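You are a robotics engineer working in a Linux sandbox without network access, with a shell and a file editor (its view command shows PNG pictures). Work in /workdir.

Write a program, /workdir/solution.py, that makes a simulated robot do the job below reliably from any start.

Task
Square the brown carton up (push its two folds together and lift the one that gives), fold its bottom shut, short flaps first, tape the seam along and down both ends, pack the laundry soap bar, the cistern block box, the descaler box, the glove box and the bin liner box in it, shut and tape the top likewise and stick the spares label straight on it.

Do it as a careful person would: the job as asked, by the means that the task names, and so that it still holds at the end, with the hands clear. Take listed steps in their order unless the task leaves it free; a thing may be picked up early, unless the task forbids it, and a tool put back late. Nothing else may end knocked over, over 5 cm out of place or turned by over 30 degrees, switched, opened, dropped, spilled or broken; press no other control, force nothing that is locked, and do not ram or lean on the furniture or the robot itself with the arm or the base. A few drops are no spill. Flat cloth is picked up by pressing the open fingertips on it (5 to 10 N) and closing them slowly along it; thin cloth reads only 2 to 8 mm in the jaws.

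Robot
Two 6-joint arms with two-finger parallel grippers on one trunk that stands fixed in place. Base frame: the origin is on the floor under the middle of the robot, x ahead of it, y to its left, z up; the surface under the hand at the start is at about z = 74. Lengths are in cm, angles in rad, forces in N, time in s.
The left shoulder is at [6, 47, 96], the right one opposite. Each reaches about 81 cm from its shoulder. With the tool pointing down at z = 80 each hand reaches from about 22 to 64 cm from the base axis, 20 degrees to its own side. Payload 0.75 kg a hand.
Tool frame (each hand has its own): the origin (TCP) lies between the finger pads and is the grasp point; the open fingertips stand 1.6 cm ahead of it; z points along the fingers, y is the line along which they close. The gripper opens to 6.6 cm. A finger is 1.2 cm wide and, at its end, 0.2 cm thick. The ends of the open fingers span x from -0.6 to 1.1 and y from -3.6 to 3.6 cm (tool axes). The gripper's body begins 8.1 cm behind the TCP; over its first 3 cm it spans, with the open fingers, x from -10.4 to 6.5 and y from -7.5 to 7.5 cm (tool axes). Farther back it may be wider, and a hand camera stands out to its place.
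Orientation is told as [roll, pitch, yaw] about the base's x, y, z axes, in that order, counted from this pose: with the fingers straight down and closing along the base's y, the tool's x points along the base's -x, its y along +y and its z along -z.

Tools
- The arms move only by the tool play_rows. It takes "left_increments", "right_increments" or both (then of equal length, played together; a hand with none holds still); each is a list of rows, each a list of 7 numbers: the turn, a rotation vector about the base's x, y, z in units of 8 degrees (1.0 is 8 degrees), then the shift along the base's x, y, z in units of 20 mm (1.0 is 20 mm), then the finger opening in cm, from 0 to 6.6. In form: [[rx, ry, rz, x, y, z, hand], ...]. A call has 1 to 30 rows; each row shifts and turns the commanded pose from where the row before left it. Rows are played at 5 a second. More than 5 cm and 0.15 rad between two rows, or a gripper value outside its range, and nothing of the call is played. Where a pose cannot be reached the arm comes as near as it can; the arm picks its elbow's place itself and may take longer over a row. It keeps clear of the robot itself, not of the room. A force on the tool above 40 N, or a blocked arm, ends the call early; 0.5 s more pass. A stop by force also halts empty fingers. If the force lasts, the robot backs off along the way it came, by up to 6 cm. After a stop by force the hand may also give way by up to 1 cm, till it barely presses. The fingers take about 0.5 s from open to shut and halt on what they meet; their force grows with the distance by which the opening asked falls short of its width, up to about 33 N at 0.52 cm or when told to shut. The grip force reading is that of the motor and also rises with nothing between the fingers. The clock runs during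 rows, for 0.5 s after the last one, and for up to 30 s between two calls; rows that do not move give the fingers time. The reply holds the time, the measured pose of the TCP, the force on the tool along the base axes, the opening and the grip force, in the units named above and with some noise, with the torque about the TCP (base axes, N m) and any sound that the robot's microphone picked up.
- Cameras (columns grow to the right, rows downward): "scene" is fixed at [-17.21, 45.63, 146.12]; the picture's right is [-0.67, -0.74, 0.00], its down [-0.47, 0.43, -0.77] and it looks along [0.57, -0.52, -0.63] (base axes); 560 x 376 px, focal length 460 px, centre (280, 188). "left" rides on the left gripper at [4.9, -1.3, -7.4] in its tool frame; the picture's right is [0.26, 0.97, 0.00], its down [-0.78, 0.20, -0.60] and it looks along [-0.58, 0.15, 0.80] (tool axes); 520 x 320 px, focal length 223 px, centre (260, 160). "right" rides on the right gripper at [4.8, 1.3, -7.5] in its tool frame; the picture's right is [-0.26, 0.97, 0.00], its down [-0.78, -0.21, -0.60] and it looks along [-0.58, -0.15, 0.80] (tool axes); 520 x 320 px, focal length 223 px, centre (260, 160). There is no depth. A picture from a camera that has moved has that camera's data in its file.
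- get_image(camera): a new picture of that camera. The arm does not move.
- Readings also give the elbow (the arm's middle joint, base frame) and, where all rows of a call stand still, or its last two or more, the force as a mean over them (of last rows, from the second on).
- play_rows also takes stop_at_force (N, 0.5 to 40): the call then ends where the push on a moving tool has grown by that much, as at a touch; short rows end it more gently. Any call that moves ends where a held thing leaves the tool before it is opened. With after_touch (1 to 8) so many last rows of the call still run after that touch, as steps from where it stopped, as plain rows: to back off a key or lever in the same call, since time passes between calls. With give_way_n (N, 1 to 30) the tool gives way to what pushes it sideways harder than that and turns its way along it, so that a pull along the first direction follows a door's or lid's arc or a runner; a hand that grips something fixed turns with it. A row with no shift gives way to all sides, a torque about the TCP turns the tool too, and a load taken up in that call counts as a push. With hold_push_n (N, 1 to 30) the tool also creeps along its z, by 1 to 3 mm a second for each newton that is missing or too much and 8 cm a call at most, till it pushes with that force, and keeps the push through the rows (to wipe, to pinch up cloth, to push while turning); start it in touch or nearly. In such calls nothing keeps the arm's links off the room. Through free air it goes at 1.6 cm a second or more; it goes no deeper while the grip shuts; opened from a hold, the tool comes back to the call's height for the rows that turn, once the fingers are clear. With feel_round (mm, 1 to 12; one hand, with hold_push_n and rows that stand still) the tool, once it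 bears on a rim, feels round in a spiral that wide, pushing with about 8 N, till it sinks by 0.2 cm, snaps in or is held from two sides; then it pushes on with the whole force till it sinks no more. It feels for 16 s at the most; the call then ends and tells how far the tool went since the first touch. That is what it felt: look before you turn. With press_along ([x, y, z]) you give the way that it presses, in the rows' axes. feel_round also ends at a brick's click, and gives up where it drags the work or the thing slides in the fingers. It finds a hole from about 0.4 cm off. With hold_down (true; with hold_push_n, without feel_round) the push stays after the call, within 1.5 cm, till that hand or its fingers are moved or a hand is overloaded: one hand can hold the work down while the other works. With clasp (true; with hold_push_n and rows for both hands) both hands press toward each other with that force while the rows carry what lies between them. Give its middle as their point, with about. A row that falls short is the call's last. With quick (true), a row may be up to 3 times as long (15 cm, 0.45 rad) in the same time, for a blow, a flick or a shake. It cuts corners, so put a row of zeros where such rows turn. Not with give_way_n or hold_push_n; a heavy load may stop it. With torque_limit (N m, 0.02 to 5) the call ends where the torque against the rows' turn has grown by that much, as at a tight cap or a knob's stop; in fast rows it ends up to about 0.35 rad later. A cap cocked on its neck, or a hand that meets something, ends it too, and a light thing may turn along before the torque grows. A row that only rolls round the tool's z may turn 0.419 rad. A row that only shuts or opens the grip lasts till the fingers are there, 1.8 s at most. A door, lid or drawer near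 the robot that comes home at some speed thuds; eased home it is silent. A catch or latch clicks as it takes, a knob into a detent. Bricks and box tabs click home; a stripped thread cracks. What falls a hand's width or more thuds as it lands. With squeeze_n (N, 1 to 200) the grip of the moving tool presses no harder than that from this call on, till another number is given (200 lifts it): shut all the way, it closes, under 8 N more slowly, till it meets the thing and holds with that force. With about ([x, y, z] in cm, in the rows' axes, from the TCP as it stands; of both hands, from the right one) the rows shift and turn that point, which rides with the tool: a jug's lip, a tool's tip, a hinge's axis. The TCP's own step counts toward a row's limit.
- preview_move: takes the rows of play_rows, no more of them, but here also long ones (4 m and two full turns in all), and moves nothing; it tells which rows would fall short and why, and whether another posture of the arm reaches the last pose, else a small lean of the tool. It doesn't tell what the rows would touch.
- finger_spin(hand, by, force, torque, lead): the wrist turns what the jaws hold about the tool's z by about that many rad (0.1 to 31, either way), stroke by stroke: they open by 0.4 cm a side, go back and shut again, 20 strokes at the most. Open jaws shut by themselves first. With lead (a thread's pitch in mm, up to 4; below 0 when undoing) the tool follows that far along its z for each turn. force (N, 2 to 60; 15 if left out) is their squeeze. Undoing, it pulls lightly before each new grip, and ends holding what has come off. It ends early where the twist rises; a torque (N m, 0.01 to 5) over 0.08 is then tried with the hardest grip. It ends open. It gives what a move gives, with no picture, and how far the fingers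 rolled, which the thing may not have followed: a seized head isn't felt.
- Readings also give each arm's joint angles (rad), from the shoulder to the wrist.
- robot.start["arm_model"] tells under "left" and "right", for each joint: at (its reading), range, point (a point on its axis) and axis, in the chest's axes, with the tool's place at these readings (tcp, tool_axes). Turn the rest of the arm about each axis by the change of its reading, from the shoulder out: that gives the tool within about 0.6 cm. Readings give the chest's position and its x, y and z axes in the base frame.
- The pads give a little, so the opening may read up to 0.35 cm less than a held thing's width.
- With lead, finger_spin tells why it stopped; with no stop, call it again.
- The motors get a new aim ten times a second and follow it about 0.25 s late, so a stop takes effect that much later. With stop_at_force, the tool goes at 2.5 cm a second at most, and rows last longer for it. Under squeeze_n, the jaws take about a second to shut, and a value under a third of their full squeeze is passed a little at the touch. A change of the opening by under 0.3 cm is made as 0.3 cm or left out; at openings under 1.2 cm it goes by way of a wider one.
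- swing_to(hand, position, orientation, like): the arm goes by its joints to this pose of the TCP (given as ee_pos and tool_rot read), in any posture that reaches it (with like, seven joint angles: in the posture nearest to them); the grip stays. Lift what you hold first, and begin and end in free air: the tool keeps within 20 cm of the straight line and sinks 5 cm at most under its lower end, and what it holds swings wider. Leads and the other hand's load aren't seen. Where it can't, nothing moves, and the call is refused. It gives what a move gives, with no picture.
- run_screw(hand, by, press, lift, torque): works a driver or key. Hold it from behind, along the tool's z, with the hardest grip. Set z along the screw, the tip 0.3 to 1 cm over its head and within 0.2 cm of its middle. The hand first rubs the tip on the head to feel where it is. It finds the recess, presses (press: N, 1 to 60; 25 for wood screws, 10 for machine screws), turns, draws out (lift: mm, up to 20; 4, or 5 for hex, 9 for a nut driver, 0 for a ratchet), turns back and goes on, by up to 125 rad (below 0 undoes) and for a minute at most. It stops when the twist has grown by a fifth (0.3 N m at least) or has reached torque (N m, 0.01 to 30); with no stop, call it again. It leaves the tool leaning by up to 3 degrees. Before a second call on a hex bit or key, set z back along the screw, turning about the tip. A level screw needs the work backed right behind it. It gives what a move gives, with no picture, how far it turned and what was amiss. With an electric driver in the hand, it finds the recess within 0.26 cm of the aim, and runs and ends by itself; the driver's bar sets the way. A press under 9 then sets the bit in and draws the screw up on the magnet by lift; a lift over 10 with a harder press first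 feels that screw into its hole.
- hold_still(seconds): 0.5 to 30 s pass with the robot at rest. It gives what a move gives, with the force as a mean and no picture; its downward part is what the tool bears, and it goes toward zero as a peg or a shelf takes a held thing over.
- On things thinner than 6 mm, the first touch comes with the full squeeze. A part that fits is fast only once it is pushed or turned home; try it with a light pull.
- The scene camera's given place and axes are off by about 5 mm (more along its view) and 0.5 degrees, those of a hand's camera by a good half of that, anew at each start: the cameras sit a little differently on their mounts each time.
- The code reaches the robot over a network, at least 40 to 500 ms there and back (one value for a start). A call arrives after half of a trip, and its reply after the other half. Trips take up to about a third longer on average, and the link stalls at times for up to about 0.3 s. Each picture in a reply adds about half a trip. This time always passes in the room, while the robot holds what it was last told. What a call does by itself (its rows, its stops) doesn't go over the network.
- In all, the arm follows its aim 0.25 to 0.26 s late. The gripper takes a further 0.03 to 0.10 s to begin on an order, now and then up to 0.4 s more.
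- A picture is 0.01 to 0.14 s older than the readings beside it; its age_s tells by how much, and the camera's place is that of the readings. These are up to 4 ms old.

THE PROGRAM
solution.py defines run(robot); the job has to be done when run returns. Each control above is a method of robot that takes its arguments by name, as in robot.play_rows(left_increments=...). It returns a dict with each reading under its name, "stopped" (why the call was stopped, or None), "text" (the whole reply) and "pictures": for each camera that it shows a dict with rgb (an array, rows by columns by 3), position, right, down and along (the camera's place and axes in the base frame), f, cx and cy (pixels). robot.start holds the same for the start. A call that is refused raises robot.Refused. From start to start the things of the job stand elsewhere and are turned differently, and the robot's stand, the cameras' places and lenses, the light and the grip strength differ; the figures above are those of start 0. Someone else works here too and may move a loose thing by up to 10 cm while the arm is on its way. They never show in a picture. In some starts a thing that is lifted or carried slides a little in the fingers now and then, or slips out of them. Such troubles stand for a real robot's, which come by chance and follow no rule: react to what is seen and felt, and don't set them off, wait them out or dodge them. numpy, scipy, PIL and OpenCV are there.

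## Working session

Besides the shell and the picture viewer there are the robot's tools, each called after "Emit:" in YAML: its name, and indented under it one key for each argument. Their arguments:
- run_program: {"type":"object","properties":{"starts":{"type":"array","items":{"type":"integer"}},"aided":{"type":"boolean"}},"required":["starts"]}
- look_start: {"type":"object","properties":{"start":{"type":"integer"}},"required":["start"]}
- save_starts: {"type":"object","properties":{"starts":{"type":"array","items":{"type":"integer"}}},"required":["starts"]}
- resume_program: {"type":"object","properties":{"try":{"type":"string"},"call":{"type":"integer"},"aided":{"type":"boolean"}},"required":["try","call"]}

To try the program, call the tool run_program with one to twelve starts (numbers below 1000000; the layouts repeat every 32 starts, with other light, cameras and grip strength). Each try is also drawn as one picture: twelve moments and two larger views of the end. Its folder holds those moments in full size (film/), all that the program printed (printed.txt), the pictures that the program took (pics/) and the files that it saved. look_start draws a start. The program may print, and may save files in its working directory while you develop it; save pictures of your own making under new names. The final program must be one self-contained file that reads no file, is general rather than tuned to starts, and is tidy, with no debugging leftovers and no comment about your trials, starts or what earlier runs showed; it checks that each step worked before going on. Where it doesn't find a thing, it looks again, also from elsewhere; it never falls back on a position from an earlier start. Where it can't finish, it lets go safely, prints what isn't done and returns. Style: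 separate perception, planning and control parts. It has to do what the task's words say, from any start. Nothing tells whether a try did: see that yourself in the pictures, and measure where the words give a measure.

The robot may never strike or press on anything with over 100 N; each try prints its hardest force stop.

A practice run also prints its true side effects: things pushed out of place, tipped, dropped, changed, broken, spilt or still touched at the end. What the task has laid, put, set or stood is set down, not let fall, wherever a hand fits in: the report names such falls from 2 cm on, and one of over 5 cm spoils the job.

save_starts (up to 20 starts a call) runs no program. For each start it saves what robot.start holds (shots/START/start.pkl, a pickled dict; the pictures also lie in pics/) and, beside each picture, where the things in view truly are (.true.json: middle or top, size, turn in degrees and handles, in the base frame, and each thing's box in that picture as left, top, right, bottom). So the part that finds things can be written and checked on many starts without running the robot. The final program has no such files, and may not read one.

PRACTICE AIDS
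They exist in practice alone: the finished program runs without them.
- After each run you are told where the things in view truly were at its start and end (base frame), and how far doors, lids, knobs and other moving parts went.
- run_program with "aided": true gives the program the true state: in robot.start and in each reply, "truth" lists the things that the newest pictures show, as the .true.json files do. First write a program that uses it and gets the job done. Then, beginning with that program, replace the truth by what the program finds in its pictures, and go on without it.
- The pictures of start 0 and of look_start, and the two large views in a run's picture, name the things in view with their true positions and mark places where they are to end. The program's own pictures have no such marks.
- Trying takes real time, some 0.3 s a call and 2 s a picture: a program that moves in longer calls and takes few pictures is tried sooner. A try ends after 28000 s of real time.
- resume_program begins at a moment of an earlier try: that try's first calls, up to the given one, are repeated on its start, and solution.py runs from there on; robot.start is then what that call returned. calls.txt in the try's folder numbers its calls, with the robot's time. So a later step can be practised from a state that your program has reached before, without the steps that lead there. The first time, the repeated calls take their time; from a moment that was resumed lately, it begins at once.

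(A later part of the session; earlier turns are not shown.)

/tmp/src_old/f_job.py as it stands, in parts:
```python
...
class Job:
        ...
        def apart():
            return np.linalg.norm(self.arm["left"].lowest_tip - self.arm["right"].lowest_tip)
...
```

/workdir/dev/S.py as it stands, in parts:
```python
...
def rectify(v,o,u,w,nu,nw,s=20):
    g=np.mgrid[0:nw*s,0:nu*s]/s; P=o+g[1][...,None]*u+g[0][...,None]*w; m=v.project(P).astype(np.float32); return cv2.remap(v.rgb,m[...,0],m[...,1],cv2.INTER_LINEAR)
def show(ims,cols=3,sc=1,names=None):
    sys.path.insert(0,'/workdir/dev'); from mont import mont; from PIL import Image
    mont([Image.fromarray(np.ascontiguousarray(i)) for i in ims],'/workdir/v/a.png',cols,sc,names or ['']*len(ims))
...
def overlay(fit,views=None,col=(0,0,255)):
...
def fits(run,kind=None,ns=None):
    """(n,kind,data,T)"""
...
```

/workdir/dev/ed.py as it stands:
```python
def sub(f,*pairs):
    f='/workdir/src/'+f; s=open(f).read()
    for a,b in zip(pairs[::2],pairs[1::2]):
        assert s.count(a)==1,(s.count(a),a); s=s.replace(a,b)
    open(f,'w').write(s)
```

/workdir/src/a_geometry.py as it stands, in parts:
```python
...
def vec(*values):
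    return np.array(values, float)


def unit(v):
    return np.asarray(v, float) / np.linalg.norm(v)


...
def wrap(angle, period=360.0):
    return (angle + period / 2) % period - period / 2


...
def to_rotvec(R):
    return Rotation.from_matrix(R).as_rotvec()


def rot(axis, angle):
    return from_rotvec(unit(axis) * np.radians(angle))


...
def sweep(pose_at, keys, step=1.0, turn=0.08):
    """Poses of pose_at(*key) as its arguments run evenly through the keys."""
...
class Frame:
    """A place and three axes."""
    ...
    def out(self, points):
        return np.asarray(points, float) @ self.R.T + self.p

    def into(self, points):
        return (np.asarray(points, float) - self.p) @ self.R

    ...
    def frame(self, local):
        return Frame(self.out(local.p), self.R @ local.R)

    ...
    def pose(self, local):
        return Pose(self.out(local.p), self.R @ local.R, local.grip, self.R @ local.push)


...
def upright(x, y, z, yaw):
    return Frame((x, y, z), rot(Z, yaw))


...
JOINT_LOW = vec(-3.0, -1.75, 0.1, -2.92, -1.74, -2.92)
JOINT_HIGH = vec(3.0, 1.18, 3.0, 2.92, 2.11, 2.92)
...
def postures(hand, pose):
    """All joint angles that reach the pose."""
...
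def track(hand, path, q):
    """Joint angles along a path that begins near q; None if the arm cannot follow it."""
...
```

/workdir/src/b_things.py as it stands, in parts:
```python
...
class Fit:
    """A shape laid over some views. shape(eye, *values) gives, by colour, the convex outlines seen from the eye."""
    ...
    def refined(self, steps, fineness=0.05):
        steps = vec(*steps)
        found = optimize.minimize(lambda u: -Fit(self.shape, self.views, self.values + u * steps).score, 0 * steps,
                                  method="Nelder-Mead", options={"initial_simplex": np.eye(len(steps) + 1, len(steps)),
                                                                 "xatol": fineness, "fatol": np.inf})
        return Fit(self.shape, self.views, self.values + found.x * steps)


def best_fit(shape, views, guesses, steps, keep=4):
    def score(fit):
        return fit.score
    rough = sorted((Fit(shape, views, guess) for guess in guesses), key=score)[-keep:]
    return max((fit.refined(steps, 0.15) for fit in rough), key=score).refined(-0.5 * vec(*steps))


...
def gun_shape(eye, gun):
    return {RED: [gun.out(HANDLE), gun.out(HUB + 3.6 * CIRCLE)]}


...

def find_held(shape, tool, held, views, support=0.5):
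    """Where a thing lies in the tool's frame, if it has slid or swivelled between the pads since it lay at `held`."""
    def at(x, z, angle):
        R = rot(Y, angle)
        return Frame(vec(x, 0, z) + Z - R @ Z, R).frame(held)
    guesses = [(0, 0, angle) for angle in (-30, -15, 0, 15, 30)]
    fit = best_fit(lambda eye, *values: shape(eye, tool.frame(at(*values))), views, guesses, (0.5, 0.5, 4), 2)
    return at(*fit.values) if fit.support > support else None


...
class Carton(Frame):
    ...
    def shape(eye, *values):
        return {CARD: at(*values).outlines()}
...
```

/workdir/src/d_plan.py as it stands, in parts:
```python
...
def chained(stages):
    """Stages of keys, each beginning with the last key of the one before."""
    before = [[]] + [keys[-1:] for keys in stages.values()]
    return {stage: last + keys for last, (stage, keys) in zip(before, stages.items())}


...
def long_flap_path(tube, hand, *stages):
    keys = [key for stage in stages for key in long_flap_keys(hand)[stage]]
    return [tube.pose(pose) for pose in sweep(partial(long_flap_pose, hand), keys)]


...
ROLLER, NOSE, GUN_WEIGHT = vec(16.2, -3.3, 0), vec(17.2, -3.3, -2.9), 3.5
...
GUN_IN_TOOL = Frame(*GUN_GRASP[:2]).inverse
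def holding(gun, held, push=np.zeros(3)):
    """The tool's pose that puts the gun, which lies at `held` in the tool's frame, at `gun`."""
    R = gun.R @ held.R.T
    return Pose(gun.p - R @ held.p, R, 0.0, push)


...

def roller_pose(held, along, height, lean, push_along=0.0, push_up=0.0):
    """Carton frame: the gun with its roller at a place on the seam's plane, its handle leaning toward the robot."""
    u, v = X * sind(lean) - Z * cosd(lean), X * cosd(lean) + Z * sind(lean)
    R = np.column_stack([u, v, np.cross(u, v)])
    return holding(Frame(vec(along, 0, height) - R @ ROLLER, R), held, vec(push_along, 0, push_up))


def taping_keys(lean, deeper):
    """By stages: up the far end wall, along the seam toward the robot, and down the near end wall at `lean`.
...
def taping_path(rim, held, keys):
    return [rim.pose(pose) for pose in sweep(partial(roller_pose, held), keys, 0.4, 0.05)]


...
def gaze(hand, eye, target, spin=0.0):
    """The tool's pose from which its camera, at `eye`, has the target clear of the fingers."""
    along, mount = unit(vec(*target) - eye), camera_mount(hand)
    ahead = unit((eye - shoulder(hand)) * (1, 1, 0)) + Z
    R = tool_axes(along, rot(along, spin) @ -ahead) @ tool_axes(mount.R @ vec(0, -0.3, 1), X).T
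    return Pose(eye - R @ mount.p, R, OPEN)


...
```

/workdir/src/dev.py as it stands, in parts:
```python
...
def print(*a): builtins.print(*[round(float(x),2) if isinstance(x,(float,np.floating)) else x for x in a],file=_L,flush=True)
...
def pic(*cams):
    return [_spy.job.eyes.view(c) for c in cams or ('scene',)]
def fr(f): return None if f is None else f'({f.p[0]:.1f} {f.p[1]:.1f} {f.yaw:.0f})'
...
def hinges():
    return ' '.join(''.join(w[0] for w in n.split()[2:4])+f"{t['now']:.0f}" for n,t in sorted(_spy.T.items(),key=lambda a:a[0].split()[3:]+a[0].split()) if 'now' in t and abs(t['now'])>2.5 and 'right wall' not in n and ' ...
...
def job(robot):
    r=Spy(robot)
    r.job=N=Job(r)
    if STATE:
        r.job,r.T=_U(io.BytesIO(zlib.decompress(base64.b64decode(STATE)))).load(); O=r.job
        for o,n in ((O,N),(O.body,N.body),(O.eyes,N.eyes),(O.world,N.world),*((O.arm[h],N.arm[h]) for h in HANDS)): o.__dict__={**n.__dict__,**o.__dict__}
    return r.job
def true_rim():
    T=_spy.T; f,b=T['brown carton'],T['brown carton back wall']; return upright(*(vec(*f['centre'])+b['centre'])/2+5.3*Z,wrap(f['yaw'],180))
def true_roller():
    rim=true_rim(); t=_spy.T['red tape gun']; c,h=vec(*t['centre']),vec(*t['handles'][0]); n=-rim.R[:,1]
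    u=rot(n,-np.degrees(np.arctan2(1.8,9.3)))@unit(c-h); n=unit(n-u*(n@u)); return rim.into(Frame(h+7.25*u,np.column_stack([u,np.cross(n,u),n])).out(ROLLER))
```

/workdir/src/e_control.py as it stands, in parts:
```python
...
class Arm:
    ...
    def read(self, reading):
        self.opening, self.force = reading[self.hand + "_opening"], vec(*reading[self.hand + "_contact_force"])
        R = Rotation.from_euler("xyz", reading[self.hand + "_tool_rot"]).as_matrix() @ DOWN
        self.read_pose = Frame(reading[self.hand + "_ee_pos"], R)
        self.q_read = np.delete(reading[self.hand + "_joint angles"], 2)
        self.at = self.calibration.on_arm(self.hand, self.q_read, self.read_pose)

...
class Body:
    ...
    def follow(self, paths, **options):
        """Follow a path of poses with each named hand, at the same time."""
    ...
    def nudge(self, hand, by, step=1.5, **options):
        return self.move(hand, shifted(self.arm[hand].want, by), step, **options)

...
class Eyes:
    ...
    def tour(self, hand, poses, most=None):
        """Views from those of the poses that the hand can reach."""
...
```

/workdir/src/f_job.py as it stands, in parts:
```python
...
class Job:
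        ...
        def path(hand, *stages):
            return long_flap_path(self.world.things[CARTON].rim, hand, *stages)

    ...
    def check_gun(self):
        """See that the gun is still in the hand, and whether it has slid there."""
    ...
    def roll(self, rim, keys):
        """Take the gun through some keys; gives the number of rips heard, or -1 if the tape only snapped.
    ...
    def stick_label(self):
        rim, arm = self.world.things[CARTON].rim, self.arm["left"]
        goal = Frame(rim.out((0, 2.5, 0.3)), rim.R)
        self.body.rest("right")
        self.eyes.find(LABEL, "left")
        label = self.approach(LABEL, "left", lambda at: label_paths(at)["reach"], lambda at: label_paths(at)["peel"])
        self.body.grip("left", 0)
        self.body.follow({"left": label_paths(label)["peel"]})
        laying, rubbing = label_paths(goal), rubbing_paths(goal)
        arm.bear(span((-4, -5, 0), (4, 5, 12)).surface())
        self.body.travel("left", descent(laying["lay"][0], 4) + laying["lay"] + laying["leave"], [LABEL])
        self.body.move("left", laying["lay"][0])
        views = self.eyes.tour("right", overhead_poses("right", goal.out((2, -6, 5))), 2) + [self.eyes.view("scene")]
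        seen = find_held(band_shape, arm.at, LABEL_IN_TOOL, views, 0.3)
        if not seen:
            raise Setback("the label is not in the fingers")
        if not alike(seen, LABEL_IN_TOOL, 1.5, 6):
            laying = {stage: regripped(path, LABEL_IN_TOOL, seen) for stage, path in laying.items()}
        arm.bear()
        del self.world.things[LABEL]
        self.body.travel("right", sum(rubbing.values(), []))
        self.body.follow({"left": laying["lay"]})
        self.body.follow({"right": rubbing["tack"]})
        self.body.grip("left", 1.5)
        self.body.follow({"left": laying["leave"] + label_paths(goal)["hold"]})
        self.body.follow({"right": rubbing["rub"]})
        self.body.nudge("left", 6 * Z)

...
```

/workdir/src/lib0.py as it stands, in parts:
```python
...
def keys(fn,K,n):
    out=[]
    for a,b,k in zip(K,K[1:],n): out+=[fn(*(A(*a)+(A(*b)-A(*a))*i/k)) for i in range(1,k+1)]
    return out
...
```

Emit:
resume_program:
  try: "114_start38"
  call: 219
  aided: true

```text
start 38: the program ran to its end; ended at 675 s after 24 calls; force stops 0; side effects: sp carton back bottom is still touched; sp gun is still touched; sp carton front bottom is still touched; picture: runs/116_start38/film.png
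truly, at the start (base frame, cm): brown carton middle [43.5, -2.5, 74.2], turned -90.0 degrees; laundry soap bar middle [35.0, 15.5, 75.7], turned -2.0 degrees; brown carton inside top [38.8, -2.5, 82.8], turned -90.0 degrees; cistern block box middle [28.3, 35.7, 75.5], turned 93.0 degrees; descaler box middle [39.8, 39.2, 75.8], turned 147.0 degrees; glove box middle [35.0, -37.8, 75.9], turned 1.0 degrees; bin liner box middle [55.1, -39.1, 76.0], turned -2.0 degrees; spares label middle [52.0, 23.0, 81.5], turned -90.0 degrees; label feeder middle [54.6, 23.0, 77.7], turned -90.0 degrees; brown carton left bottom flap middle [34.3, 1.0, 74.9], turned to 0.0 degrees (shut 90.0, open 0.0); brown carton back bottom flap middle [33.9, -19.5, 75.2], turned to 0.0 degrees (shut 90.0, open 0.0); brown carton left wall middle [43.5, 1.0, 74.9], turned to 2.0 degrees (shut 90.0, open 0.0); brown carton right bottom flap middle [34.3, -23.0, 74.5], turned to -0.0 degrees (shut 90.0, open 0.0); brown carton back wall middle [43.5, -19.5, 75.2], turned to 178.0 degrees (shut 90.0, open 0.0); brown carton front bottom flap middle [33.9, -2.5, 74.2], turned to 0.0 degrees (shut 90.0, open 0.0); brown carton left top flap middle [52.7, 1.0, 74.9], turned to 0.0 degrees (shut 90.0, open 0.0)
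truly, at the end (base frame, cm): laundry soap bar middle [35.0, 15.5, 75.7], turned -2.0 degrees; brown carton inside top [34.6, -5.1, 92.6], turned 173.0 degrees; cistern block box middle [28.3, 35.7, 75.5], turned 93.0 degrees; descaler box middle [39.8, 39.2, 75.8], turned 147.0 degrees; glove box middle [35.0, -37.8, 75.9], turned 1.0 degrees; bin liner box middle [55.8, -63.9, 76.0], turned -18.0 degrees; spares label middle [52.0, 23.0, 81.5], turned -90.0 degrees; brown carton right bottom flap middle [26.6, -4.2, 92.8], turned to 90.0 degrees (shut 90.0, open 0.0); brown carton back bottom flap middle [33.7, -9.4, 93.2], turned to 90.3 degrees (shut 90.0, open 0.0); red tape gun middle [52.6, -6.9, 106.3], turned 56.0 degrees; brown carton front bottom flap middle [35.1, -0.7, 93.3], turned to 89.1 degrees (shut 90.0, open 0.0); brown carton right wall middle [22.4, -3.6, 87.9], turned to 88.8 degrees (shut 90.0, open 0.0); brown carton back wall middle [33.2, -13.7, 87.9], turned to 91.2 degrees (shut 90.0, open 0.0); brown carton right top flap middle [22.4, -3.5, 78.7], turned to -0.0 degrees (shut 90.0, open 0.0); brown carton back top flap middle [33.2, -13.7, 78.3], turned to -1.0 degrees (shut 90.0, open 0.0); carton leaflet middle [78.4, -11.0, 87.3], turned -90.0 degrees
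truly, parts that move: brown carton left bottom flap turns from 90 (shut) to 0 (open) degrees: 0 at the start, 0 to 0 on the way, 0 at the end; brown carton back bottom flap turns from 90 (shut) to 0 (open) degrees: 0 at the start, 0 to 90.3 on the way, 90.3 at the end; brown carton left wall turns from 90 (shut) to 0 (open) degrees: 2 at the start, 2 to 2 on the way, 2 at the end; brown carton right bottom flap turns from 90 (shut) to 0 (open) degrees: -0 at the start, -0 to 90 on the way, 90 at the end; brown carton back wall turns from 90 (shut) to 0 (open) degrees: 178 at the start, 91.1 to 178 on the way, 91.2 at the end; brown carton front bottom flap turns from 90 (shut) to 0 (open) degrees: 0 at the start, 0 to 89.2 on the way, 89.1 at the end; brown carton left top flap turns from 90 (shut) to 0 (open) degrees: 0 at the start, 0 to 0 on the way, 0 at the end; brown carton right wall turns from 90 (shut) to 0 (open) degrees: 88.6 at the start, 88.6 to 88.9 on the way, 88.8 at the end
```

```bash
cd /workdir && dev/l | grep .
```

```text
/workdir/runs/116_start38 243 674.4 s get_image
yaw 6 (34.5 -5.2 -7) 91.4 -77.0 76 [15.4  -2.72 -3.28]
   r 221 13.5 0  [13.5  0.2  0.3] [13.4 -2.2  0.5]
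   h 223 (([ 0.5,  0. , -0.1]), 10)
yaw 3 (34.5 -5.2 -7) 91.4 -31.0 88 [15.07  0.14 -3.6 ]
   r 225 13.5 2  [13.5  0.   0.2] [13.2  0.   0.4]
snap
yaw -9 (34.5 -5.2 -7) 91.3 -45.0 88 [14.85 -2.16 -3.63]
   r 229 13.5 2  [13.6  0.1  0.3] [13.5 -0.9 -0. ]
   h 231 (([ 0.6,  0. , -0.1]), 2)
snap
yaw -6 (34.5 -5.1 -7) 91.3 8.0 92 [15.29 -0.5  -3.74]
   r 233 13.5 3  [13.6  0.1  0.4] [13.5  0.3 -0.3]
   h 235 (([ 1.,  0., -0.]), 1)
snap
yaw -3 (34.5 -5.1 -7) 91.3 25.0 93 [15.1   0.58 -4.1 ]
   r 237 13.5 3  [13.5  0.3  0.2] [13.6  1.  -0.8]
   h 239 (([ 1.2,  0. , -0.1]), 1)
snap
yaw 0 (34.5 -5.1 -7) 91.2 27.0 93 [15.14  1.03 -4.29]
   r 241 13.5 3  [13.5  0.2  0.1] [13.4  1.1 -1.1]
   h 243 (([1.4, 0. , 0.1]), 0)
```

```bash
cd /workdir && dev/b 114_start38 219 <<'E'
def run(robot):
    J=s=job(robot); keys=taping_keys(78,0); s.check_gun()
    for a,y,z in ((-2,-3.5,0),(-2,3,0),(8,0,0),(5,0,0),(-13,0,0),(2,1,-1.3),(-2,0,-1.3)):
        rim=true_rim(); c=rim.out(12.3*X+y*Y); R=rot(Z,a)@rim.R; r2=Frame(c-R@X*12.3+z*Z,R)
        s.body.heard=''; s.body.follow({'right':taping_path(r2,s.gun_held,[(15.5,-1,3,0,0),(15.3,-4.3,3,0,0)])}); print(s.body.heard)
        print('yaw',a,y,fr(rim),_spy.T['red tape gun']['tilt'],true_roller()); s.roll(r2,keys['far end'])
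E
```

```text
(no output)
```

Emit:
resume_program:
  try: "114_start38"
  call: 219
  aided: true

```text
start 38: the program ran to its end; ended at 680 s after 16 calls; force stops 0; side effects: sp carton back bottom is still touched; sp gun is still touched; sp carton front bottom is still touched; picture: runs/117_start38/film.png
truly, at the start (base frame, cm): brown carton middle [43.5, -2.5, 74.2], turned -90.0 degrees; laundry soap bar middle [35.0, 15.5, 75.7], turned -2.0 degrees; brown carton inside top [38.8, -2.5, 82.8], turned -90.0 degrees; cistern block box middle [28.3, 35.7, 75.5], turned 93.0 degrees; descaler box middle [39.8, 39.2, 75.8], turned 147.0 degrees; glove box middle [35.0, -37.8, 75.9], turned 1.0 degrees; bin liner box middle [55.1, -39.1, 76.0], turned -2.0 degrees; spares label middle [52.0, 23.0, 81.5], turned -90.0 degrees; label feeder middle [54.6, 23.0, 77.7], turned -90.0 degrees; brown carton left bottom flap middle [34.3, 1.0, 74.9], turned to 0.0 degrees (shut 90.0, open 0.0); brown carton back bottom flap middle [33.9, -19.5, 75.2], turned to 0.0 degrees (shut 90.0, open 0.0); brown carton left wall middle [43.5, 1.0, 74.9], turned to 2.0 degrees (shut 90.0, open 0.0); brown carton right bottom flap middle [34.3, -23.0, 74.5], turned to -0.0 degrees (shut 90.0, open 0.0); brown carton back wall middle [43.5, -19.5, 75.2], turned to 178.0 degrees (shut 90.0, open 0.0); brown carton front bottom flap middle [33.9, -2.5, 74.2], turned to 0.0 degrees (shut 90.0, open 0.0); brown carton left top flap middle [52.7, 1.0, 74.9], turned to 0.0 degrees (shut 90.0, open 0.0)
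truly, at the end (base frame, cm): laundry soap bar middle [35.0, 15.5, 75.7], turned -2.0 degrees; brown carton inside top [34.6, -5.0, 92.6], turned 173.0 degrees; cistern block box middle [28.3, 35.7, 75.5], turned 93.0 degrees; descaler box middle [39.8, 39.2, 75.8], turned 147.0 degrees; glove box middle [35.0, -37.8, 75.9], turned 1.0 degrees; bin liner box middle [55.8, -63.9, 76.0], turned -18.0 degrees; spares label middle [52.0, 23.0, 81.5], turned -90.0 degrees; brown carton right bottom flap middle [26.6, -4.1, 92.8], turned to 90.0 degrees (shut 90.0, open 0.0); brown carton back bottom flap middle [33.8, -9.3, 93.2], turned to 90.3 degrees (shut 90.0, open 0.0); red tape gun middle [52.6, -7.3, 104.1], turned 59.0 degrees; brown carton front bottom flap middle [35.1, -0.7, 93.3], turned to 89.1 degrees (shut 90.0, open 0.0); brown carton right wall middle [22.3, -3.5, 87.9], turned to 89.1 degrees (shut 90.0, open 0.0); brown carton back wall middle [33.3, -13.6, 87.9], turned to 90.9 degrees (shut 90.0, open 0.0); brown carton right top flap middle [22.4, -3.5, 78.7], turned to -0.0 degrees (shut 90.0, open 0.0); brown carton back top flap middle [33.2, -13.7, 78.3], turned to -1.1 degrees (shut 90.0, open 0.0); carton leaflet middle [78.4, -11.0, 87.3], turned -90.0 degrees
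truly, parts that move: brown carton left bottom flap turns from 90 (shut) to 0 (open) degrees: 0 at the start, 0 to 0 on the way, 0 at the end; brown carton back bottom flap turns from 90 (shut) to 0 (open) degrees: 0 at the start, 0 to 90.3 on the way, 90.3 at the end; brown carton left wall turns from 90 (shut) to 0 (open) degrees: 2 at the start, 2 to 2 on the way, 2 at the end; brown carton right bottom flap turns from 90 (shut) to 0 (open) degrees: -0 at the start, -0 to 90 on the way, 90 at the end; brown carton back wall turns from 90 (shut) to 0 (open) degrees: 178 at the start, 90.9 to 178 on the way, 90.9 at the end; brown carton front bottom flap turns from 90 (shut) to 0 (open) degrees: 0 at the start, 0 to 89.2 on the way, 89.1 at the end; brown carton left top flap turns from 90 (shut) to 0 (open) degrees: 0 at the start, 0 to 0 on the way, 0 at the end; brown carton right wall turns from 90 (shut) to 0 (open) degrees: 88.6 at the start, 88.6 to 89.1 on the way, 89.1 at the end
```

```bash
cd /workdir && dev/l | grep .
```

```text
/workdir/runs/117_start38 235 679.6 s play_rows
   h 221 (([ 0.2,  0. , -0.3]), 13)
yaw -2 -3.5 (34.5 -5.2 -7) 89 [14.9  -4.26 -3.59]
   r 223 13.5 0  [13.4  0.2  0.5] [13.1 -3.3  0.2]
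yaw -2 3 (34.5 -5.2 -7) 90 [15.09  3.06 -3.63]
   r 225 13.5 0  [13.7  0.1  0.1] [13.4  3.1 -0.5]
yaw 8 0 (34.5 -5.1 -7) 91 [15.21  1.85 -3.99]
   r 227 13.5 3  [13.5 -0.1 -0.1] [13.5  0.6 -0.9]
snap
yaw 5 0 (34.5 -5.1 -7) 88 [15.25  0.22 -4.72]
   r 229 13.5 3  [13.6 -0.1  0.2] [13.5 -0.1 -0.8]
snap
yaw -13 0 (34.5 -5.1 -7) 88 [14.66 -3.15 -4.09]
   r 231 13.5 3  [13.5  0.1  0.4] [13.5 -0.5 -1.1]
snap
yaw 2 1 (34.5 -5.1 -7) 94 [15.15  2.93 -6.25]
   r 233 13.5 0  [13.4 -0.   0.1] [13.6  2.3 -2.9]
yaw -2 0 (34.5 -5.1 -7) 93 [14.96  0.51 -6.49]
   r 235 13.5 1  [13.5 -0.1 -0. ] [13.4  0.7 -3.3]
```

```bash
cd /workdir && dev/b 114_start38 219 <<'E'
ST=[.4]
def taping_path(rim, held, keys): return [rim.pose(pose) for pose in sweep(partial(roller_pose, held), keys, ST[0], 0.05)]
def run(robot):
    J=s=job(robot); keys=taping_keys(78,0); s.check_gun(); rim=true_rim(); rim.p+=.3*Z
    def go(K,y=0,st=.4):
        ST[0]=st; s.roll(Frame(rim.out(y*Y),rim.R),[(*k,0,0)[:5] for k in K]); 
    go([(15.5,-3,3),(14.8,-4.3,3)]); go(keys['far end'],0,.13)
    go([(13.5,0,0,0,1),(13.5,2,0,0,3),(12,2.6,0,-1,2),(11.5,1.6,0,0,-8),(8,1.6,-8,-1,-8)])
    go([(8,1.6,-8,-1,-8),(7.9,2.3,-8,0,0)]); go([(7.9,2.3,-8),(4,2.3,-8)]);  go([(4,2.3,-8),(4,1.6,-8,-1,-8),(1,1.6,-8,-1,-8)])
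    s.body.follow({'left':long_flap_path(rim,'left','aside')})
    go([(1,1.6,-8,-1,-8),(-3,1.6,8,-1,-9),(-10.5,1.6,11,-1,-9)]); print(J.arm['right'].opening)
    go([(-10.5,1.6,11,-1,-9),(-10.8,1.6,25,0,-2),(-11.5,1.6,78,0,-1)]); print(J.arm['right'].opening)
    go([(-11.5,1.6,78,0,-1),(-14.3,1.2,78),(-14.3,-.3,78)]); pic()
    y=-true_roller()[1]; print(y)
    go([(-14.3,-.3,78),(-13.5,-.3,78,0,-1),(-13.5,-.3,78,5,-1),(-13.5,-4.2,78,5,-1),(-13.5,-4.2,78)],y,.13); print(J.arm['right'].opening)
    go(keys['cut']); s.body.nudge('left',7*Z+3*Y); s.eyes.tour('left',[gaze('left',rim.out((0,16,17)),rim.out((3,0,0)))]); pic(); print(hinges())
E
```

```text
(no output)
```

Emit:
resume_program:
  try: "114_start38"
  call: 219
  aided: true

```text
start 38: the program ran to its end; ended at 665 s after 12 calls; force stops 0; side effects: sp carton front bottom is still touched; sp gun is still touched; picture: runs/118_start38/film.png
truly, at the start (base frame, cm): brown carton middle [43.5, -2.5, 74.2], turned -90.0 degrees; laundry soap bar middle [35.0, 15.5, 75.7], turned -2.0 degrees; brown carton inside top [38.8, -2.5, 82.8], turned -90.0 degrees; cistern block box middle [28.3, 35.7, 75.5], turned 93.0 degrees; descaler box middle [39.8, 39.2, 75.8], turned 147.0 degrees; glove box middle [35.0, -37.8, 75.9], turned 1.0 degrees; bin liner box middle [55.1, -39.1, 76.0], turned -2.0 degrees; spares label middle [52.0, 23.0, 81.5], turned -90.0 degrees; label feeder middle [54.6, 23.0, 77.7], turned -90.0 degrees; brown carton left bottom flap middle [34.3, 1.0, 74.9], turned to 0.0 degrees (shut 90.0, open 0.0); brown carton back bottom flap middle [33.9, -19.5, 75.2], turned to 0.0 degrees (shut 90.0, open 0.0); brown carton left wall middle [43.5,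 1.0, 74.9], turned to 2.0 degrees (shut 90.0, open 0.0); brown carton right bottom flap middle [34.3, -23.0, 74.5], turned to -0.0 degrees (shut 90.0, open 0.0); brown carton back wall middle [43.5, -19.5, 75.2], turned to 178.0 degrees (shut 90.0, open 0.0); brown carton front bottom flap middle [33.9, -2.5, 74.2], turned to 0.0 degrees (shut 90.0, open 0.0); brown carton left top flap middle [52.7, 1.0, 74.9], turned to 0.0 degrees (shut 90.0, open 0.0)
truly, at the end (base frame, cm): laundry soap bar middle [35.0, 15.5, 75.7], turned -2.0 degrees; brown carton inside top [34.6, -4.8, 92.6], turned 172.0 degrees; cistern block box middle [28.3, 35.7, 75.5], turned 93.0 degrees; descaler box middle [39.8, 39.2, 75.8], turned 147.0 degrees; glove box middle [35.0, -37.8, 75.9], turned 1.0 degrees; bin liner box middle [55.8, -63.9, 76.0], turned -18.0 degrees; spares label middle [52.0, 23.0, 81.5], turned -90.0 degrees; brown carton right bottom flap middle [26.6, -3.8, 92.8], turned to 90.0 degrees (shut 90.0, open 0.0); red tape gun middle [25.3, -3.7, 109.4], turned -11.0 degrees; brown carton front bottom flap middle [35.1, -0.5, 93.2], turned to 90.3 degrees (shut 90.0, open 0.0); brown carton right wall middle [22.3, -3.1, 87.9], turned to 88.7 degrees (shut 90.0, open 0.0); brown carton back bottom flap middle [33.6, -9.1, 93.2], turned to 90.2 degrees (shut 90.0, open 0.0); brown carton right top flap middle [22.3, -3.1, 78.6], turned to -0.0 degrees (shut 90.0, open 0.0); brown carton back wall middle [33.0, -13.4, 87.9], turned to 91.3 degrees (shut 90.0, open 0.0); brown carton back top flap middle [33.0, -13.5, 78.3], turned to -1.8 degrees (shut 90.0, open 0.0); label feeder middle [54.6, 23.0, 77.7], turned -90.0 degrees
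truly, parts that move: brown carton left bottom flap turns from 90 (shut) to 0 (open) degrees: 0 at the start, 0 to 0 on the way, 0 at the end; brown carton back bottom flap turns from 90 (shut) to 0 (open) degrees: 0 at the start, 0 to 90.3 on the way, 90.2 at the end; brown carton left wall turns from 90 (shut) to 0 (open) degrees: 2 at the start, 2 to 2 on the way, 2 at the end; brown carton right bottom flap turns from 90 (shut) to 0 (open) degrees: -0 at the start, -0 to 90 on the way, 90 at the end; brown carton back wall turns from 90 (shut) to 0 (open) degrees: 178 at the start, 91.3 to 178 on the way, 91.3 at the end; brown carton front bottom flap turns from 90 (shut) to 0 (open) degrees: 0 at the start, 0 to 90.3 on the way, 90.3 at the end; brown carton left top flap turns from 90 (shut) to 0 (open) degrees: 0 at the start, 0 to 0 on the way, 0 at the end; brown carton right wall turns from 90 (shut) to 0 (open) degrees: 88.6 at the start, 88.6 to 88.7 on the way, 88.7 at the end
```

```bash
cd /workdir && dev/l | grep .; dev/v 2 1 -2:
```

```text
/workdir/runs/118_start38 231 665.3 s play_rows
   h 221 (([ 0.2,  0. , -0.3]), 13)
   r 222 14.8 0  [14.9  0.1 -4.2] [14.5 -0.1 -4. ]
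   r 224 13.5 3  [13.3  0.2  0.4] [13.1  0.   0.3]
   r 225 8 1  [7.5 0.2 1.5] [7.1 0.1 1.5]
   r 226 7.9 0  [7.6 0.3 2.3] [7.2 0.4 2.2]
   r 227 4 0  [3.9 0.1 2.3] [3.4 0.3 2.4]
   r 228 1 1  [0.5 0.2 1.5] [0.2 0.2 1.4]
   r 231 -10.5 5  [-11.3   0.1   1.5] [-11.7  -0.1   1.4]
2.17
EXC Failure('the right arm cannot follow its path') [('run', 2296), ('go', 2290), ('g', 2228), ('roll', 2092), ('follow', 1550)]
/workdir/runs/118_start38 2
```

View /workdir/v/a.png

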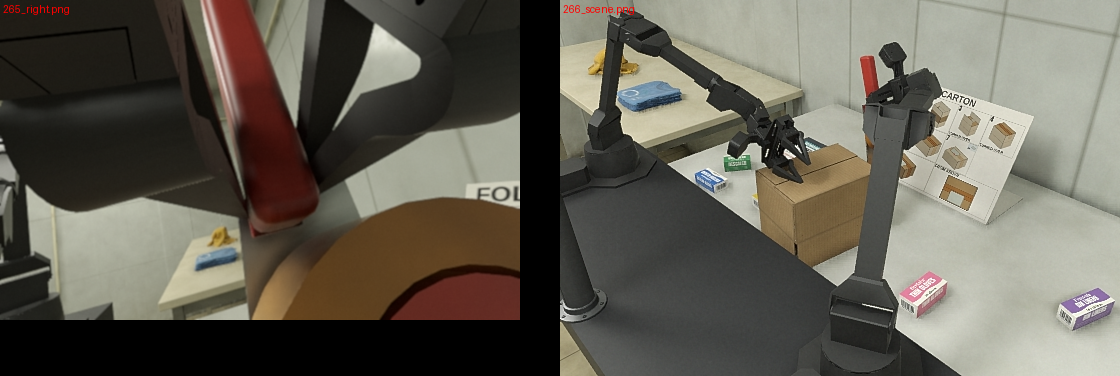

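```bash
cd /workdir && export OMP_NUM_THREADS=1; cat > /tmp/f.py <<'E'
exec(open('/workdir/dev/S.py').read())
def held(a,x=0): R=rot(Y,a); return Frame(vec(x,0,0)+Z-R@Z,R).frame(GUN_IN_TOOL)
def why(path):
    best=(-9,'')
    for q in postures('right',path[0]):
        Q=[]
        for p in path:
            t=track('right',[p],q)
            if not t: break
            q=t[0]; Q.append(q)
        Q=np.array(Q); m=np.minimum(Q-JOINT_LOW,JOINT_HIGH-Q).min(0); m=np.r_[m,np.abs(Q[:,4]).min()]
        best=max(best,(m.min(),f'{m.min():.2f}j{m.argmin()}') if len(Q)==len(path) else (-1+len(Q)/len(path),f'X{100*len(Q)//len(path)}j{m.argmin()}'))
    return best[1] or 'X'
for x,z,lean in ((35,93,78),(40.7,84.75,62)):
  print(x)
  for dx,y,a in ((0,-6.5,0),(0,-3.5,0),(0,-11,0),(2,-6.5,0),(-2,-6.5,0),(0,-6.5,-8),(0,-6.5,8)):
    print(dx,y,a,*[why(taping_path(upright(x+dx,y,z,yaw),held(a),sum(taping_keys(lean,0).values(),[]))[::2]) for yaw in (-10,-7,-4,0,4,7,10)])
E
python3 /tmp/f.py
```

```text
35
0 -6.5 0 0.09j6 0.12j6 0.16j6 0.21j6 0.28j6 0.26j2 X
0 -3.5 0 0.08j6 0.11j6 0.15j6 0.21j6 0.27j6 X X
0 -11 0 0.09j6 0.11j6 0.15j6 0.20j6 0.18j2 0.12j2 X81j2
2 -6.5 0 0.12j6 0.15j6 0.19j6 0.25j6 0.32j2 X X
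-2 -6.5 0 0.07j6 0.09j6 0.12j6 0.17j6 0.23j6 0.28j6 0.21j2
0 -6.5 -8 0.15j6 0.12j6 0.09j6 X58j6 X60j6 X X
0 -6.5 8 0.33j6 0.36j6 0.40j6 0.39j2 0.30j2 0.24j2 0.18j2
40.7
0 -6.5 0 0.44j6 0.42j1 0.37j1 0.29j1 X X X
0 -3.5 0 0.40j6 0.38j1 0.32j1 0.22j1 X X X
0 -11 0 0.44j2 0.38j2 0.32j2 0.24j2 0.15j2 0.10j2 X
2 -6.5 0 0.40j1 0.34j1 0.28j1 X X X X
-2 -6.5 0 0.42j6 0.45j6 0.45j1 0.38j1 0.30j1 0.23j1 X
0 -6.5 -8 0.19j6 0.23j6 0.28j6 0.30j1 X X X
0 -6.5 8 0.44j1 0.39j1 0.34j1 0.26j1 0.17j1 X X
```

```bash
cd /workdir && export OMP_NUM_THREADS=1; cat >> dev/S.py <<'E'
def tape_map(V,T,s=8):
    """unrolled strip: near wall | top | far wall, from the best view of each"""
    f,b=T['brown carton'],T['brown carton back wall']; rim=upright(*(vec(*f['centre'])+b['centre'])/2+5.5*Z,wrap(f['yaw'],180)); ims=[]
    for o,u,n,L in (((-12.35,6,-10),Z,-X,10),((-12.5,6,0),X,Z,25),((12.35,6,0),-Z,X,10)):
        c=rim.out(vec(*o)+u*L/2-6*Y); v=max(V,key=lambda v:unit(v.p-c)@(rim.R@n)); ims+=[rectify(v,rim.out(o),rim.R@u,-rim.R[:,1],L,12,s),np.zeros((12*s,2,3),np.uint8)]
    return np.hstack(ims)
E
python3 - <<'E'
exec(open('/workdir/dev/S.py').read())
ims=[];N=[]
for run,k in (('104_start1',249),('104_start1',557),('104_start2',247),('104_start5',241),('113_start44',256),('113_start63',280)):
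    for _,_,d,T in fits(run,'carton',[k]): ims.append(tape_map(d[0],T)); N.append(run); print(d[0][-1].p)
show(ims,2,1,N)
E
```

```text
[ 24.14 -78.73 148.59]
[ 24.14 -78.73 148.59]
[  6.65 -60.5  157.54]
[  3.31 -30.96 165.25]
[ 28.35  66.56 148.53]
[ 28.03 -72.77 162.56]
```

View /workdir/v/a.png

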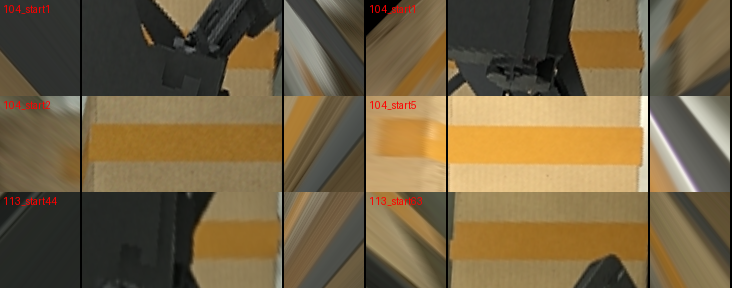

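```bash
cd /workdir && export OMP_NUM_THREADS=1; cat > /tmp/h.py <<'E'
exec(open('/workdir/dev/S.py').read())
np.set_printoptions(precision=1)
def true_gun(t,n):
    c,h=vec(*t['centre']),vec(*t['handles'][0]); u=rot(n,-np.degrees(np.arctan2(1.8,9.3)))@unit(c-h); n=unit(n-u*(n@u)); return Frame(h+7.25*u,np.column_stack([u,np.cross(n,u),n]))
ims=[];E=[]
for run in '104_start1 104_start2 104_start5 113_start44 113_start63 113_start38 114 116 117'.split():
    sh=vec(.1,-.3,0)
    for n,k,d,T in fits(run,['held','carton']):
        if k=='carton':
            if d[1] is not None and len(d[0])==5 and 'brown carton back wall' in T: sh=(d[1].p-(vec(*T['brown carton']['centre'])+T['brown carton back wall']['centre'])/2)*(1,1,0)
            continue
        V,o,tool,held=d
        if len(V)!=2: continue
        g=true_gun(T['red tape gun'],tool.frame(o).R[:,2]); f=lambda h:(g.into(tool.frame(h).out(ROLLER)-sh)-ROLLER)[[0,2]]
        e=[f(GUN_IN_TOOL),f(o),f(find_held(gun_shape,tool,held,V[:1]))]; E.append(e); print(run[4:],n,*e)
        if run in('113_start38','104_start5') and len(ims)<4 and (not ims or run[:3]=='113'): ims+=overlay(Fit(lambda e:gun_shape(e,tool.frame(o)),V,()))
print(np.mean(E,0).ravel(),np.std(E,0).ravel()); show(ims,4,.6)
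E
python3 /tmp/h.py
```

```text
start1 209 [ 0.1 -0.4] [0.  0.4] [0.  0.4]
start1 234 [-0.1  0.6] [0.2 0.3] [0.2 0.6]
start1 518 [-0.3 -0.7] [0.  0.2] [-0.  0.]
start1 543 [-0.4  0.4] [0.3 0.4] [0.3 0.3]
start2 207 [ 0.5 -0.9] [0.3 0.2] [0.3 0.1]
start2 232 [0.4 0.5] [0.5 0.1] [0.5 0.2]
start5 200 [0.  0.6] [ 0.2 -0.3] [ 0.2 -0.4]
start5 226 [-0.4  1. ] [ 0.2 -0.3] [ 0.2 -0.3]
start44 216 [-0.1  0.6] [ 0.1 -0.3] [ 0.1 -0.2]
start44 242 [-0.8  3.8] [0.4 0.3] [0.4 0.6]
start63 238 [-0.3  2.2] [-0.1  0.3] [-0.1  0.2]
start63 265 [-0.4  0.4] [-0.  -0.3] [-0.  -0.3]
start38 215 [0.1 1. ] [-0.1 -0.4] [-0.1 -0.4]
start38 221 [-0.7  1. ] [-0.1  0.2] [-0.1  0.1]
start38 237 [-0.3 -1. ] [ 0.5 -3.4] [ 0.4 -4.4]
 215 [-0.6  3.8] [-0.  -0.2] [-0.  -0.3]
 223 [-0.6  0.3] [-0.1 -0.7] [-0.1 -0.6]
 227 [-0.7  0.2] [-0.  -0.2] [-0.  -0.2]
 231 [-1.2  1.1] [-0.1  1. ] [-0.1  0.9]
 235 [-1.6  1.7] [-0.1  1.3] [-0.1  1.2]
 239 [-1.8  1.7] [-0.1  1.5] [-0.1  1.5]
 243 [-2.1  1.5] [-0.1  0.9] [-0.1  0.9]
 221 [-0.3 -0.3] [-0.  -0.4] [-0.  -0.6]
[-0.5  0.8  0.1  0.   0.1 -0. ] [0.6 1.2 0.2 0.9 0.2 1.1]
```

```bash
cd /workdir && export OMP_NUM_THREADS=1; PYTHONPATH=dev python3 - <<'E'
from ed import sub
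sub('b_things.py','''def find_held(shape, tool, held, views, support=0.5):
    """Where a thing lies in the tool's frame, if it has slid or swivelled between the pads since it lay at `held`."""
    def at(x, z, angle):
        R = rot(Y, angle)
        return Frame(vec(x, 0, z) + Z - R @ Z, R).frame(held)
    guesses = [(0, 0, angle) for angle in (-30, -15, 0, 15, 30)]
    fit = best_fit(lambda eye, *values: shape(eye, tool.frame(at(*values))), views, guesses, (0.5, 0.5, 4), 2)
    return at(*fit.values) if fit.support > support else None
''','''def slid(held, swivel, x=0.0, z=0.0, roll=0.0):
    """A frame in the tool's frame after it has moved between the pads. To roll, it has to prise them apart."""
    R = rot(Z, roll) @ rot(Y, swivel)
    return Frame(vec(x, 0, z) + Z - R @ Z, R).frame(held)


def find_held(shape, tool, held, views, support=0.5, steps=(4, 0.5, 0.5, 3)):
    """Where a thing lies in the tool's frame that lay at `held` in it."""
    guesses = [(angle, 0, 0, 0)[:len(steps)] for angle in (-30, -15, 0, 15, 30)]
    fit = best_fit(lambda eye, *values: shape(eye, tool.frame(slid(held, *values))), views, guesses, steps, 2)
    return slid(held, *fit.refined(steps).values) if fit.support > support else None
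''')
sub('f_job.py','views, 0.3)','views, 0.3, (4, 0.5, 0.5))')
E
python3 - <<'E'
s=open('/tmp/h.py').read()
s=s.replace("[[0,2]]","").replace("f(GUN_IN_TOOL),f(o),f(find_held(gun_shape,tool,held,V[:1]))","f(o),f(find_held(gun_shape,tool,GUN_IN_TOOL,V))")
exec(s)
E
```

```text
start1 209 [0.  0.4 0.4] [ 0.   0.7 -0.1]
start1 234 [ 0.2 -0.2  0.3] [ 0.2 -0.3  0.5]
start1 518 [0.  0.4 0.2] [ 0.   0.6 -0.2]
start1 543 [0.3 0.1 0.4] [ 0.3 -0.   0.5]
start2 207 [0.3 0.2 0.2] [ 0.3  0.3 -0. ]
start2 232 [0.5 0.2 0.1] [ 0.4 -0.1  0.6]
start5 200 [ 0.2  0.5 -0.3] [ 0.2  0.5 -0.5]
start5 226 [ 0.2  0.4 -0.3] [0.2 0.1 0.4]
start44 216 [ 0.1  0.5 -0.3] [ 0.1  0.6 -0.8]
start44 242 [0.4 0.2 0.3] [0.3 0.1 0.5]
start63 238 [-0.1  0.6  0.3] [-0.1  0.6  0.3]
start63 265 [-0.   0.1 -0.3] [-0.  -0.  -0.1]
start38 215 [-0.1  0.5 -0.4] [-0.1  0.5 -0.4]
start38 221 [-0.1  0.4  0.2] [-0.   0.4  0.1]
start38 237 [ 0.5  2.4 -3.4] [ 0.5  0.5 -0.4]
 215 [-0.   0.4 -0.2] [-0.   0.3 -0.1]
 223 [-0.1  0.3 -0.7] [-0.2 -0.3  0.7]
 227 [-0.   0.3 -0.2] [-0.1  0.2 -0.1]
 231 [-0.1 -0.1  1. ] [-0.1  0.   0.9]
 235 [-0.1  0.1  1.3] [-0.2  0.   1.4]
 239 [-0.1 -0.2  1.5] [-0.1 -0.2  1.4]
 243 [-0.1  0.   0.9] [-0.1  0.   0.9]
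 221 [-0.   0.4 -0.4] [-0.1 -0.3  1.1]
[0.1 0.3 0.  0.1 0.2 0.3] [0.2 0.5 0.9 0.2 0.3 0.6]
```

```bash
cd /workdir && export OMP_NUM_THREADS=1; python3 - <<'E'
exec(open('/workdir/dev/S.py').read())
from PIL import Image
ims=[];N=[]
for run in ('104_start1','104_start2','104_start5','113_start44','113_start63'):
    for _,_,d,T in fits(run,'carton',range(255,305)):
        c=d[1]
        if abs(c.R[2,0])>.9:
            for v in (d[0][0],d[0][2]): ims.append(rectify(v,c.out((12.35,8.8,-5.5)),-c.R[:,1],c.R[:,2],18,11,10)); N.append(run[4:])
show(ims,5,1,N); print(os.listdir('runs/104_start1/film'))
E
```

```text
['01_90s.png', '03_474s.png', '05_855s.png', '04_730s.png', '10_1616s.png', '09_1528s.png', '07_1226s.png', '02_278s.png', '08_1387s.png', '00_0s.png', '06_1043s.png', '11_1707s.png']
```

View /workdir/v/a.png

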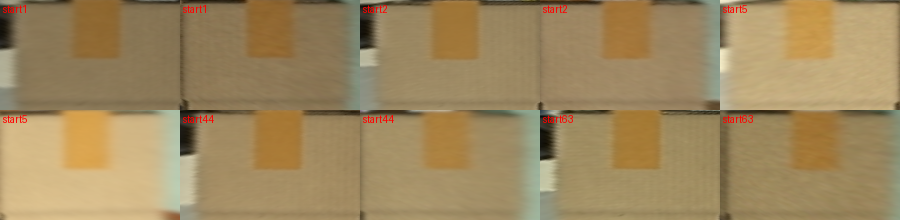

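```bash
cd /workdir && export OMP_NUM_THREADS=1; python3 - <<'E'
import re
s=open('src/d_plan.py').read()
a=s.index('def roller_pose'); b=s.index('def taping_path')
s=s[:a]+'''Roll = namedtuple("Roll", "along height lean push_along push_up aside twist swivel", defaults=(0,) * 5)


def roller_pose(held, *key):
    """Carton frame: the gun with its roller at a place by the seam, its handle leaning toward the robot."""
    k = Roll(*key)
    R = rot(Z, k.twist) @ rot(Y, 90 - k.lean) @ rot(X, 90)
    return holding(Frame(vec(k.along, k.aside, k.height) - R @ ROLLER, R), slid(held, k.swivel), vec(k.push_along, 0, k.push_up))


def taping_keys(rim, held, lean, aside):
    """By stages: up the far end wall, along the seam toward the robot, and down the near end wall at `lean`.

    The roller clears each corner unloaded, because it would climb back over the edge under the push.
    The gun is twisted a little against the carton where the arm would else be stretched or its wrist straight.
    Rolling flat on the top, it is swivelled back to how it was gripped.
    """
    end, top, swivel = 13.5, 1.6, np.degrees(to_rotvec(GUN_IN_TOOL.R @ held.R.T)[1])
    stages = {
        "reach": [(16, 4.5, 10), (15.5, -2, 3), (14.8, -4, 3)],
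        "far end": [(end, -4, 0), (end, -4, 0, -6, 0), (end, -2.5, 0, -6, 1), (end, 0, 0, -6, 1), (end, 0.3, 0, 0, 1)],
        "far half": [(end, 2.3, 0, 0, 3), (12, 2.8, 0, -1, 2), (11.7, top, 0, 0, -8), (7, top, -8, -1, -8), (1, top, -8, -1, -8)],
        "near half": [(-3, top, 8, -1, -9), (-10.4, top, 11, -1, -9)],
        "corner": [(-10.8, top, 25, 0, -2), (-11.5, top, lean, 0, -1), (-14.3, 1.2, lean), (-14.3, -0.8, lean)],
        "near end": [(-end, -0.8, lean, 0, -1), (-end, -0.8, lean, 5, -1), (-end, -3.7, lean, 5, -1), (-end, -3.7, lean)],
        "cut": [(-16.5, -3.5, lean), (-18, 9, lean)]}

    def fitted(key, stage):
        twist = np.interp(key.along, (-11.5, -10.8, 1, 12), (0, max(0, 2 - rim.yaw), 0, min(0, -3 - rim.yaw)))
        return key._replace(aside=aside.get(stage, 0), twist=twist, swivel=swivel * (key.along < 5))
    return chained({stage: [fitted(Roll(*key), stage) for key in keys] for stage, keys in stages.items()})


def taping_return(keys, stage):
    """From the end of a stage back over the carton to the beginning."""
    lifted = keys[stage][-1]._replace(height=4.5, push_along=0, push_up=0)
    passed = [key for key in (keys["corner"][1], keys["far half"][-1], keys["reach"][0]) if key.along > lifted.along]
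    return [lifted] + [key._replace(height=4.5, push_along=0, push_up=0, swivel=lifted.swivel) for key in passed]


'''+s[b:]
open('src/d_plan.py','w').write(s)
s=open('/tmp/f.py').read()
s=s[:s.index('for x,z,lean')]+'''
for x,z,lean in ((35,93,78),(40.7,84.75,62)):
  print(x)
  for dx,y,a in ((0,-6.5,0),(0,-3.5,0),(0,-11,0),(2,-6.5,0),(-2,-6.5,0),(0,-6.5,-13),(0,-6.5,6)):
    o=[]
    for yaw in (-10,-6,0,4,8):
        rim=upright(x+dx,y,z,yaw); K=taping_keys(rim,held(a),lean,{})
        o.append(why(taping_path(rim,held(a),sum(K.values(),[]))[::2])+'/'+why(taping_path(rim,held(a),taping_return(K,'cut'))[::3]))
    print(dx,y,a,*o)
'''
open('/tmp/f.py','w').write(s)
E
python3 /tmp/f.py
```

```text
35
0 -6.5 0 0.21j6/X31j6 0.22j6/X31j6 0.24j6/X29j6 0.28j6/0.13j6 0.24j2/0.18j6
0 -3.5 0 0.20j6/X31j6 0.21j6/X31j6 0.24j6/0.11j6 0.28j6/0.14j6 0.34j2/0.20j6
0 -11 0 0.20j6/X29j6 0.21j6/X29j6 0.23j6/X27j6 0.18j2/X25j6 0.09j2/X21j6
2 -6.5 0 0.24j6/0.11j6 0.25j6/0.13j6 0.29j6/0.14j6 0.32j2/0.17j6 0.23j2/0.23j6
-2 -6.5 0 0.18j6/X34j6 0.18j6/X31j6 0.20j6/X31j6 0.23j6/X29j6 0.26j2/0.13j6
0 -6.5 -13 0.21j6/X31j6 0.22j6/X31j6 0.24j6/X29j6 0.28j6/0.13j6 0.24j2/0.18j6
0 -6.5 6 0.21j6/X31j6 0.22j6/X31j6 0.24j6/X29j6 0.28j6/0.13j6 0.24j2/0.18j6
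40.7
0 -6.5 0 0.48j1/0.43j6 0.42j1/0.44j6 0.35j1/0.44j2 0.31j2/0.35j2 0.23j2/0.27j2
0 -3.5 0 0.44j1/0.41j6 0.37j1/0.43j6 0.28j1/0.44j1 0.26j1/0.42j1 0.23j1/0.37j2
0 -11 0 0.44j2/0.44j6 0.36j2/0.42j2 0.24j2/0.29j2 0.15j2/0.21j2 0.08j2/0.13j2
2 -6.5 0 0.41j1/0.45j6 0.33j1/0.47j6 0.25j1/0.41j1 0.22j1/0.35j2 0.20j1/0.28j2
-2 -6.5 0 0.53j6/0.41j6 0.49j1/0.42j6 0.39j2/0.45j2 0.31j2/0.36j2 0.23j2/0.27j2
0 -6.5 -13 0.50j1/0.43j6 0.43j1/0.44j6 0.34j1/0.44j2 0.31j2/0.35j2 0.23j2/0.27j2
0 -6.5 6 0.45j1/0.43j6 0.39j1/0.44j6 0.33j1/0.44j2 0.31j2/0.35j2 0.23j2/0.27j2
```

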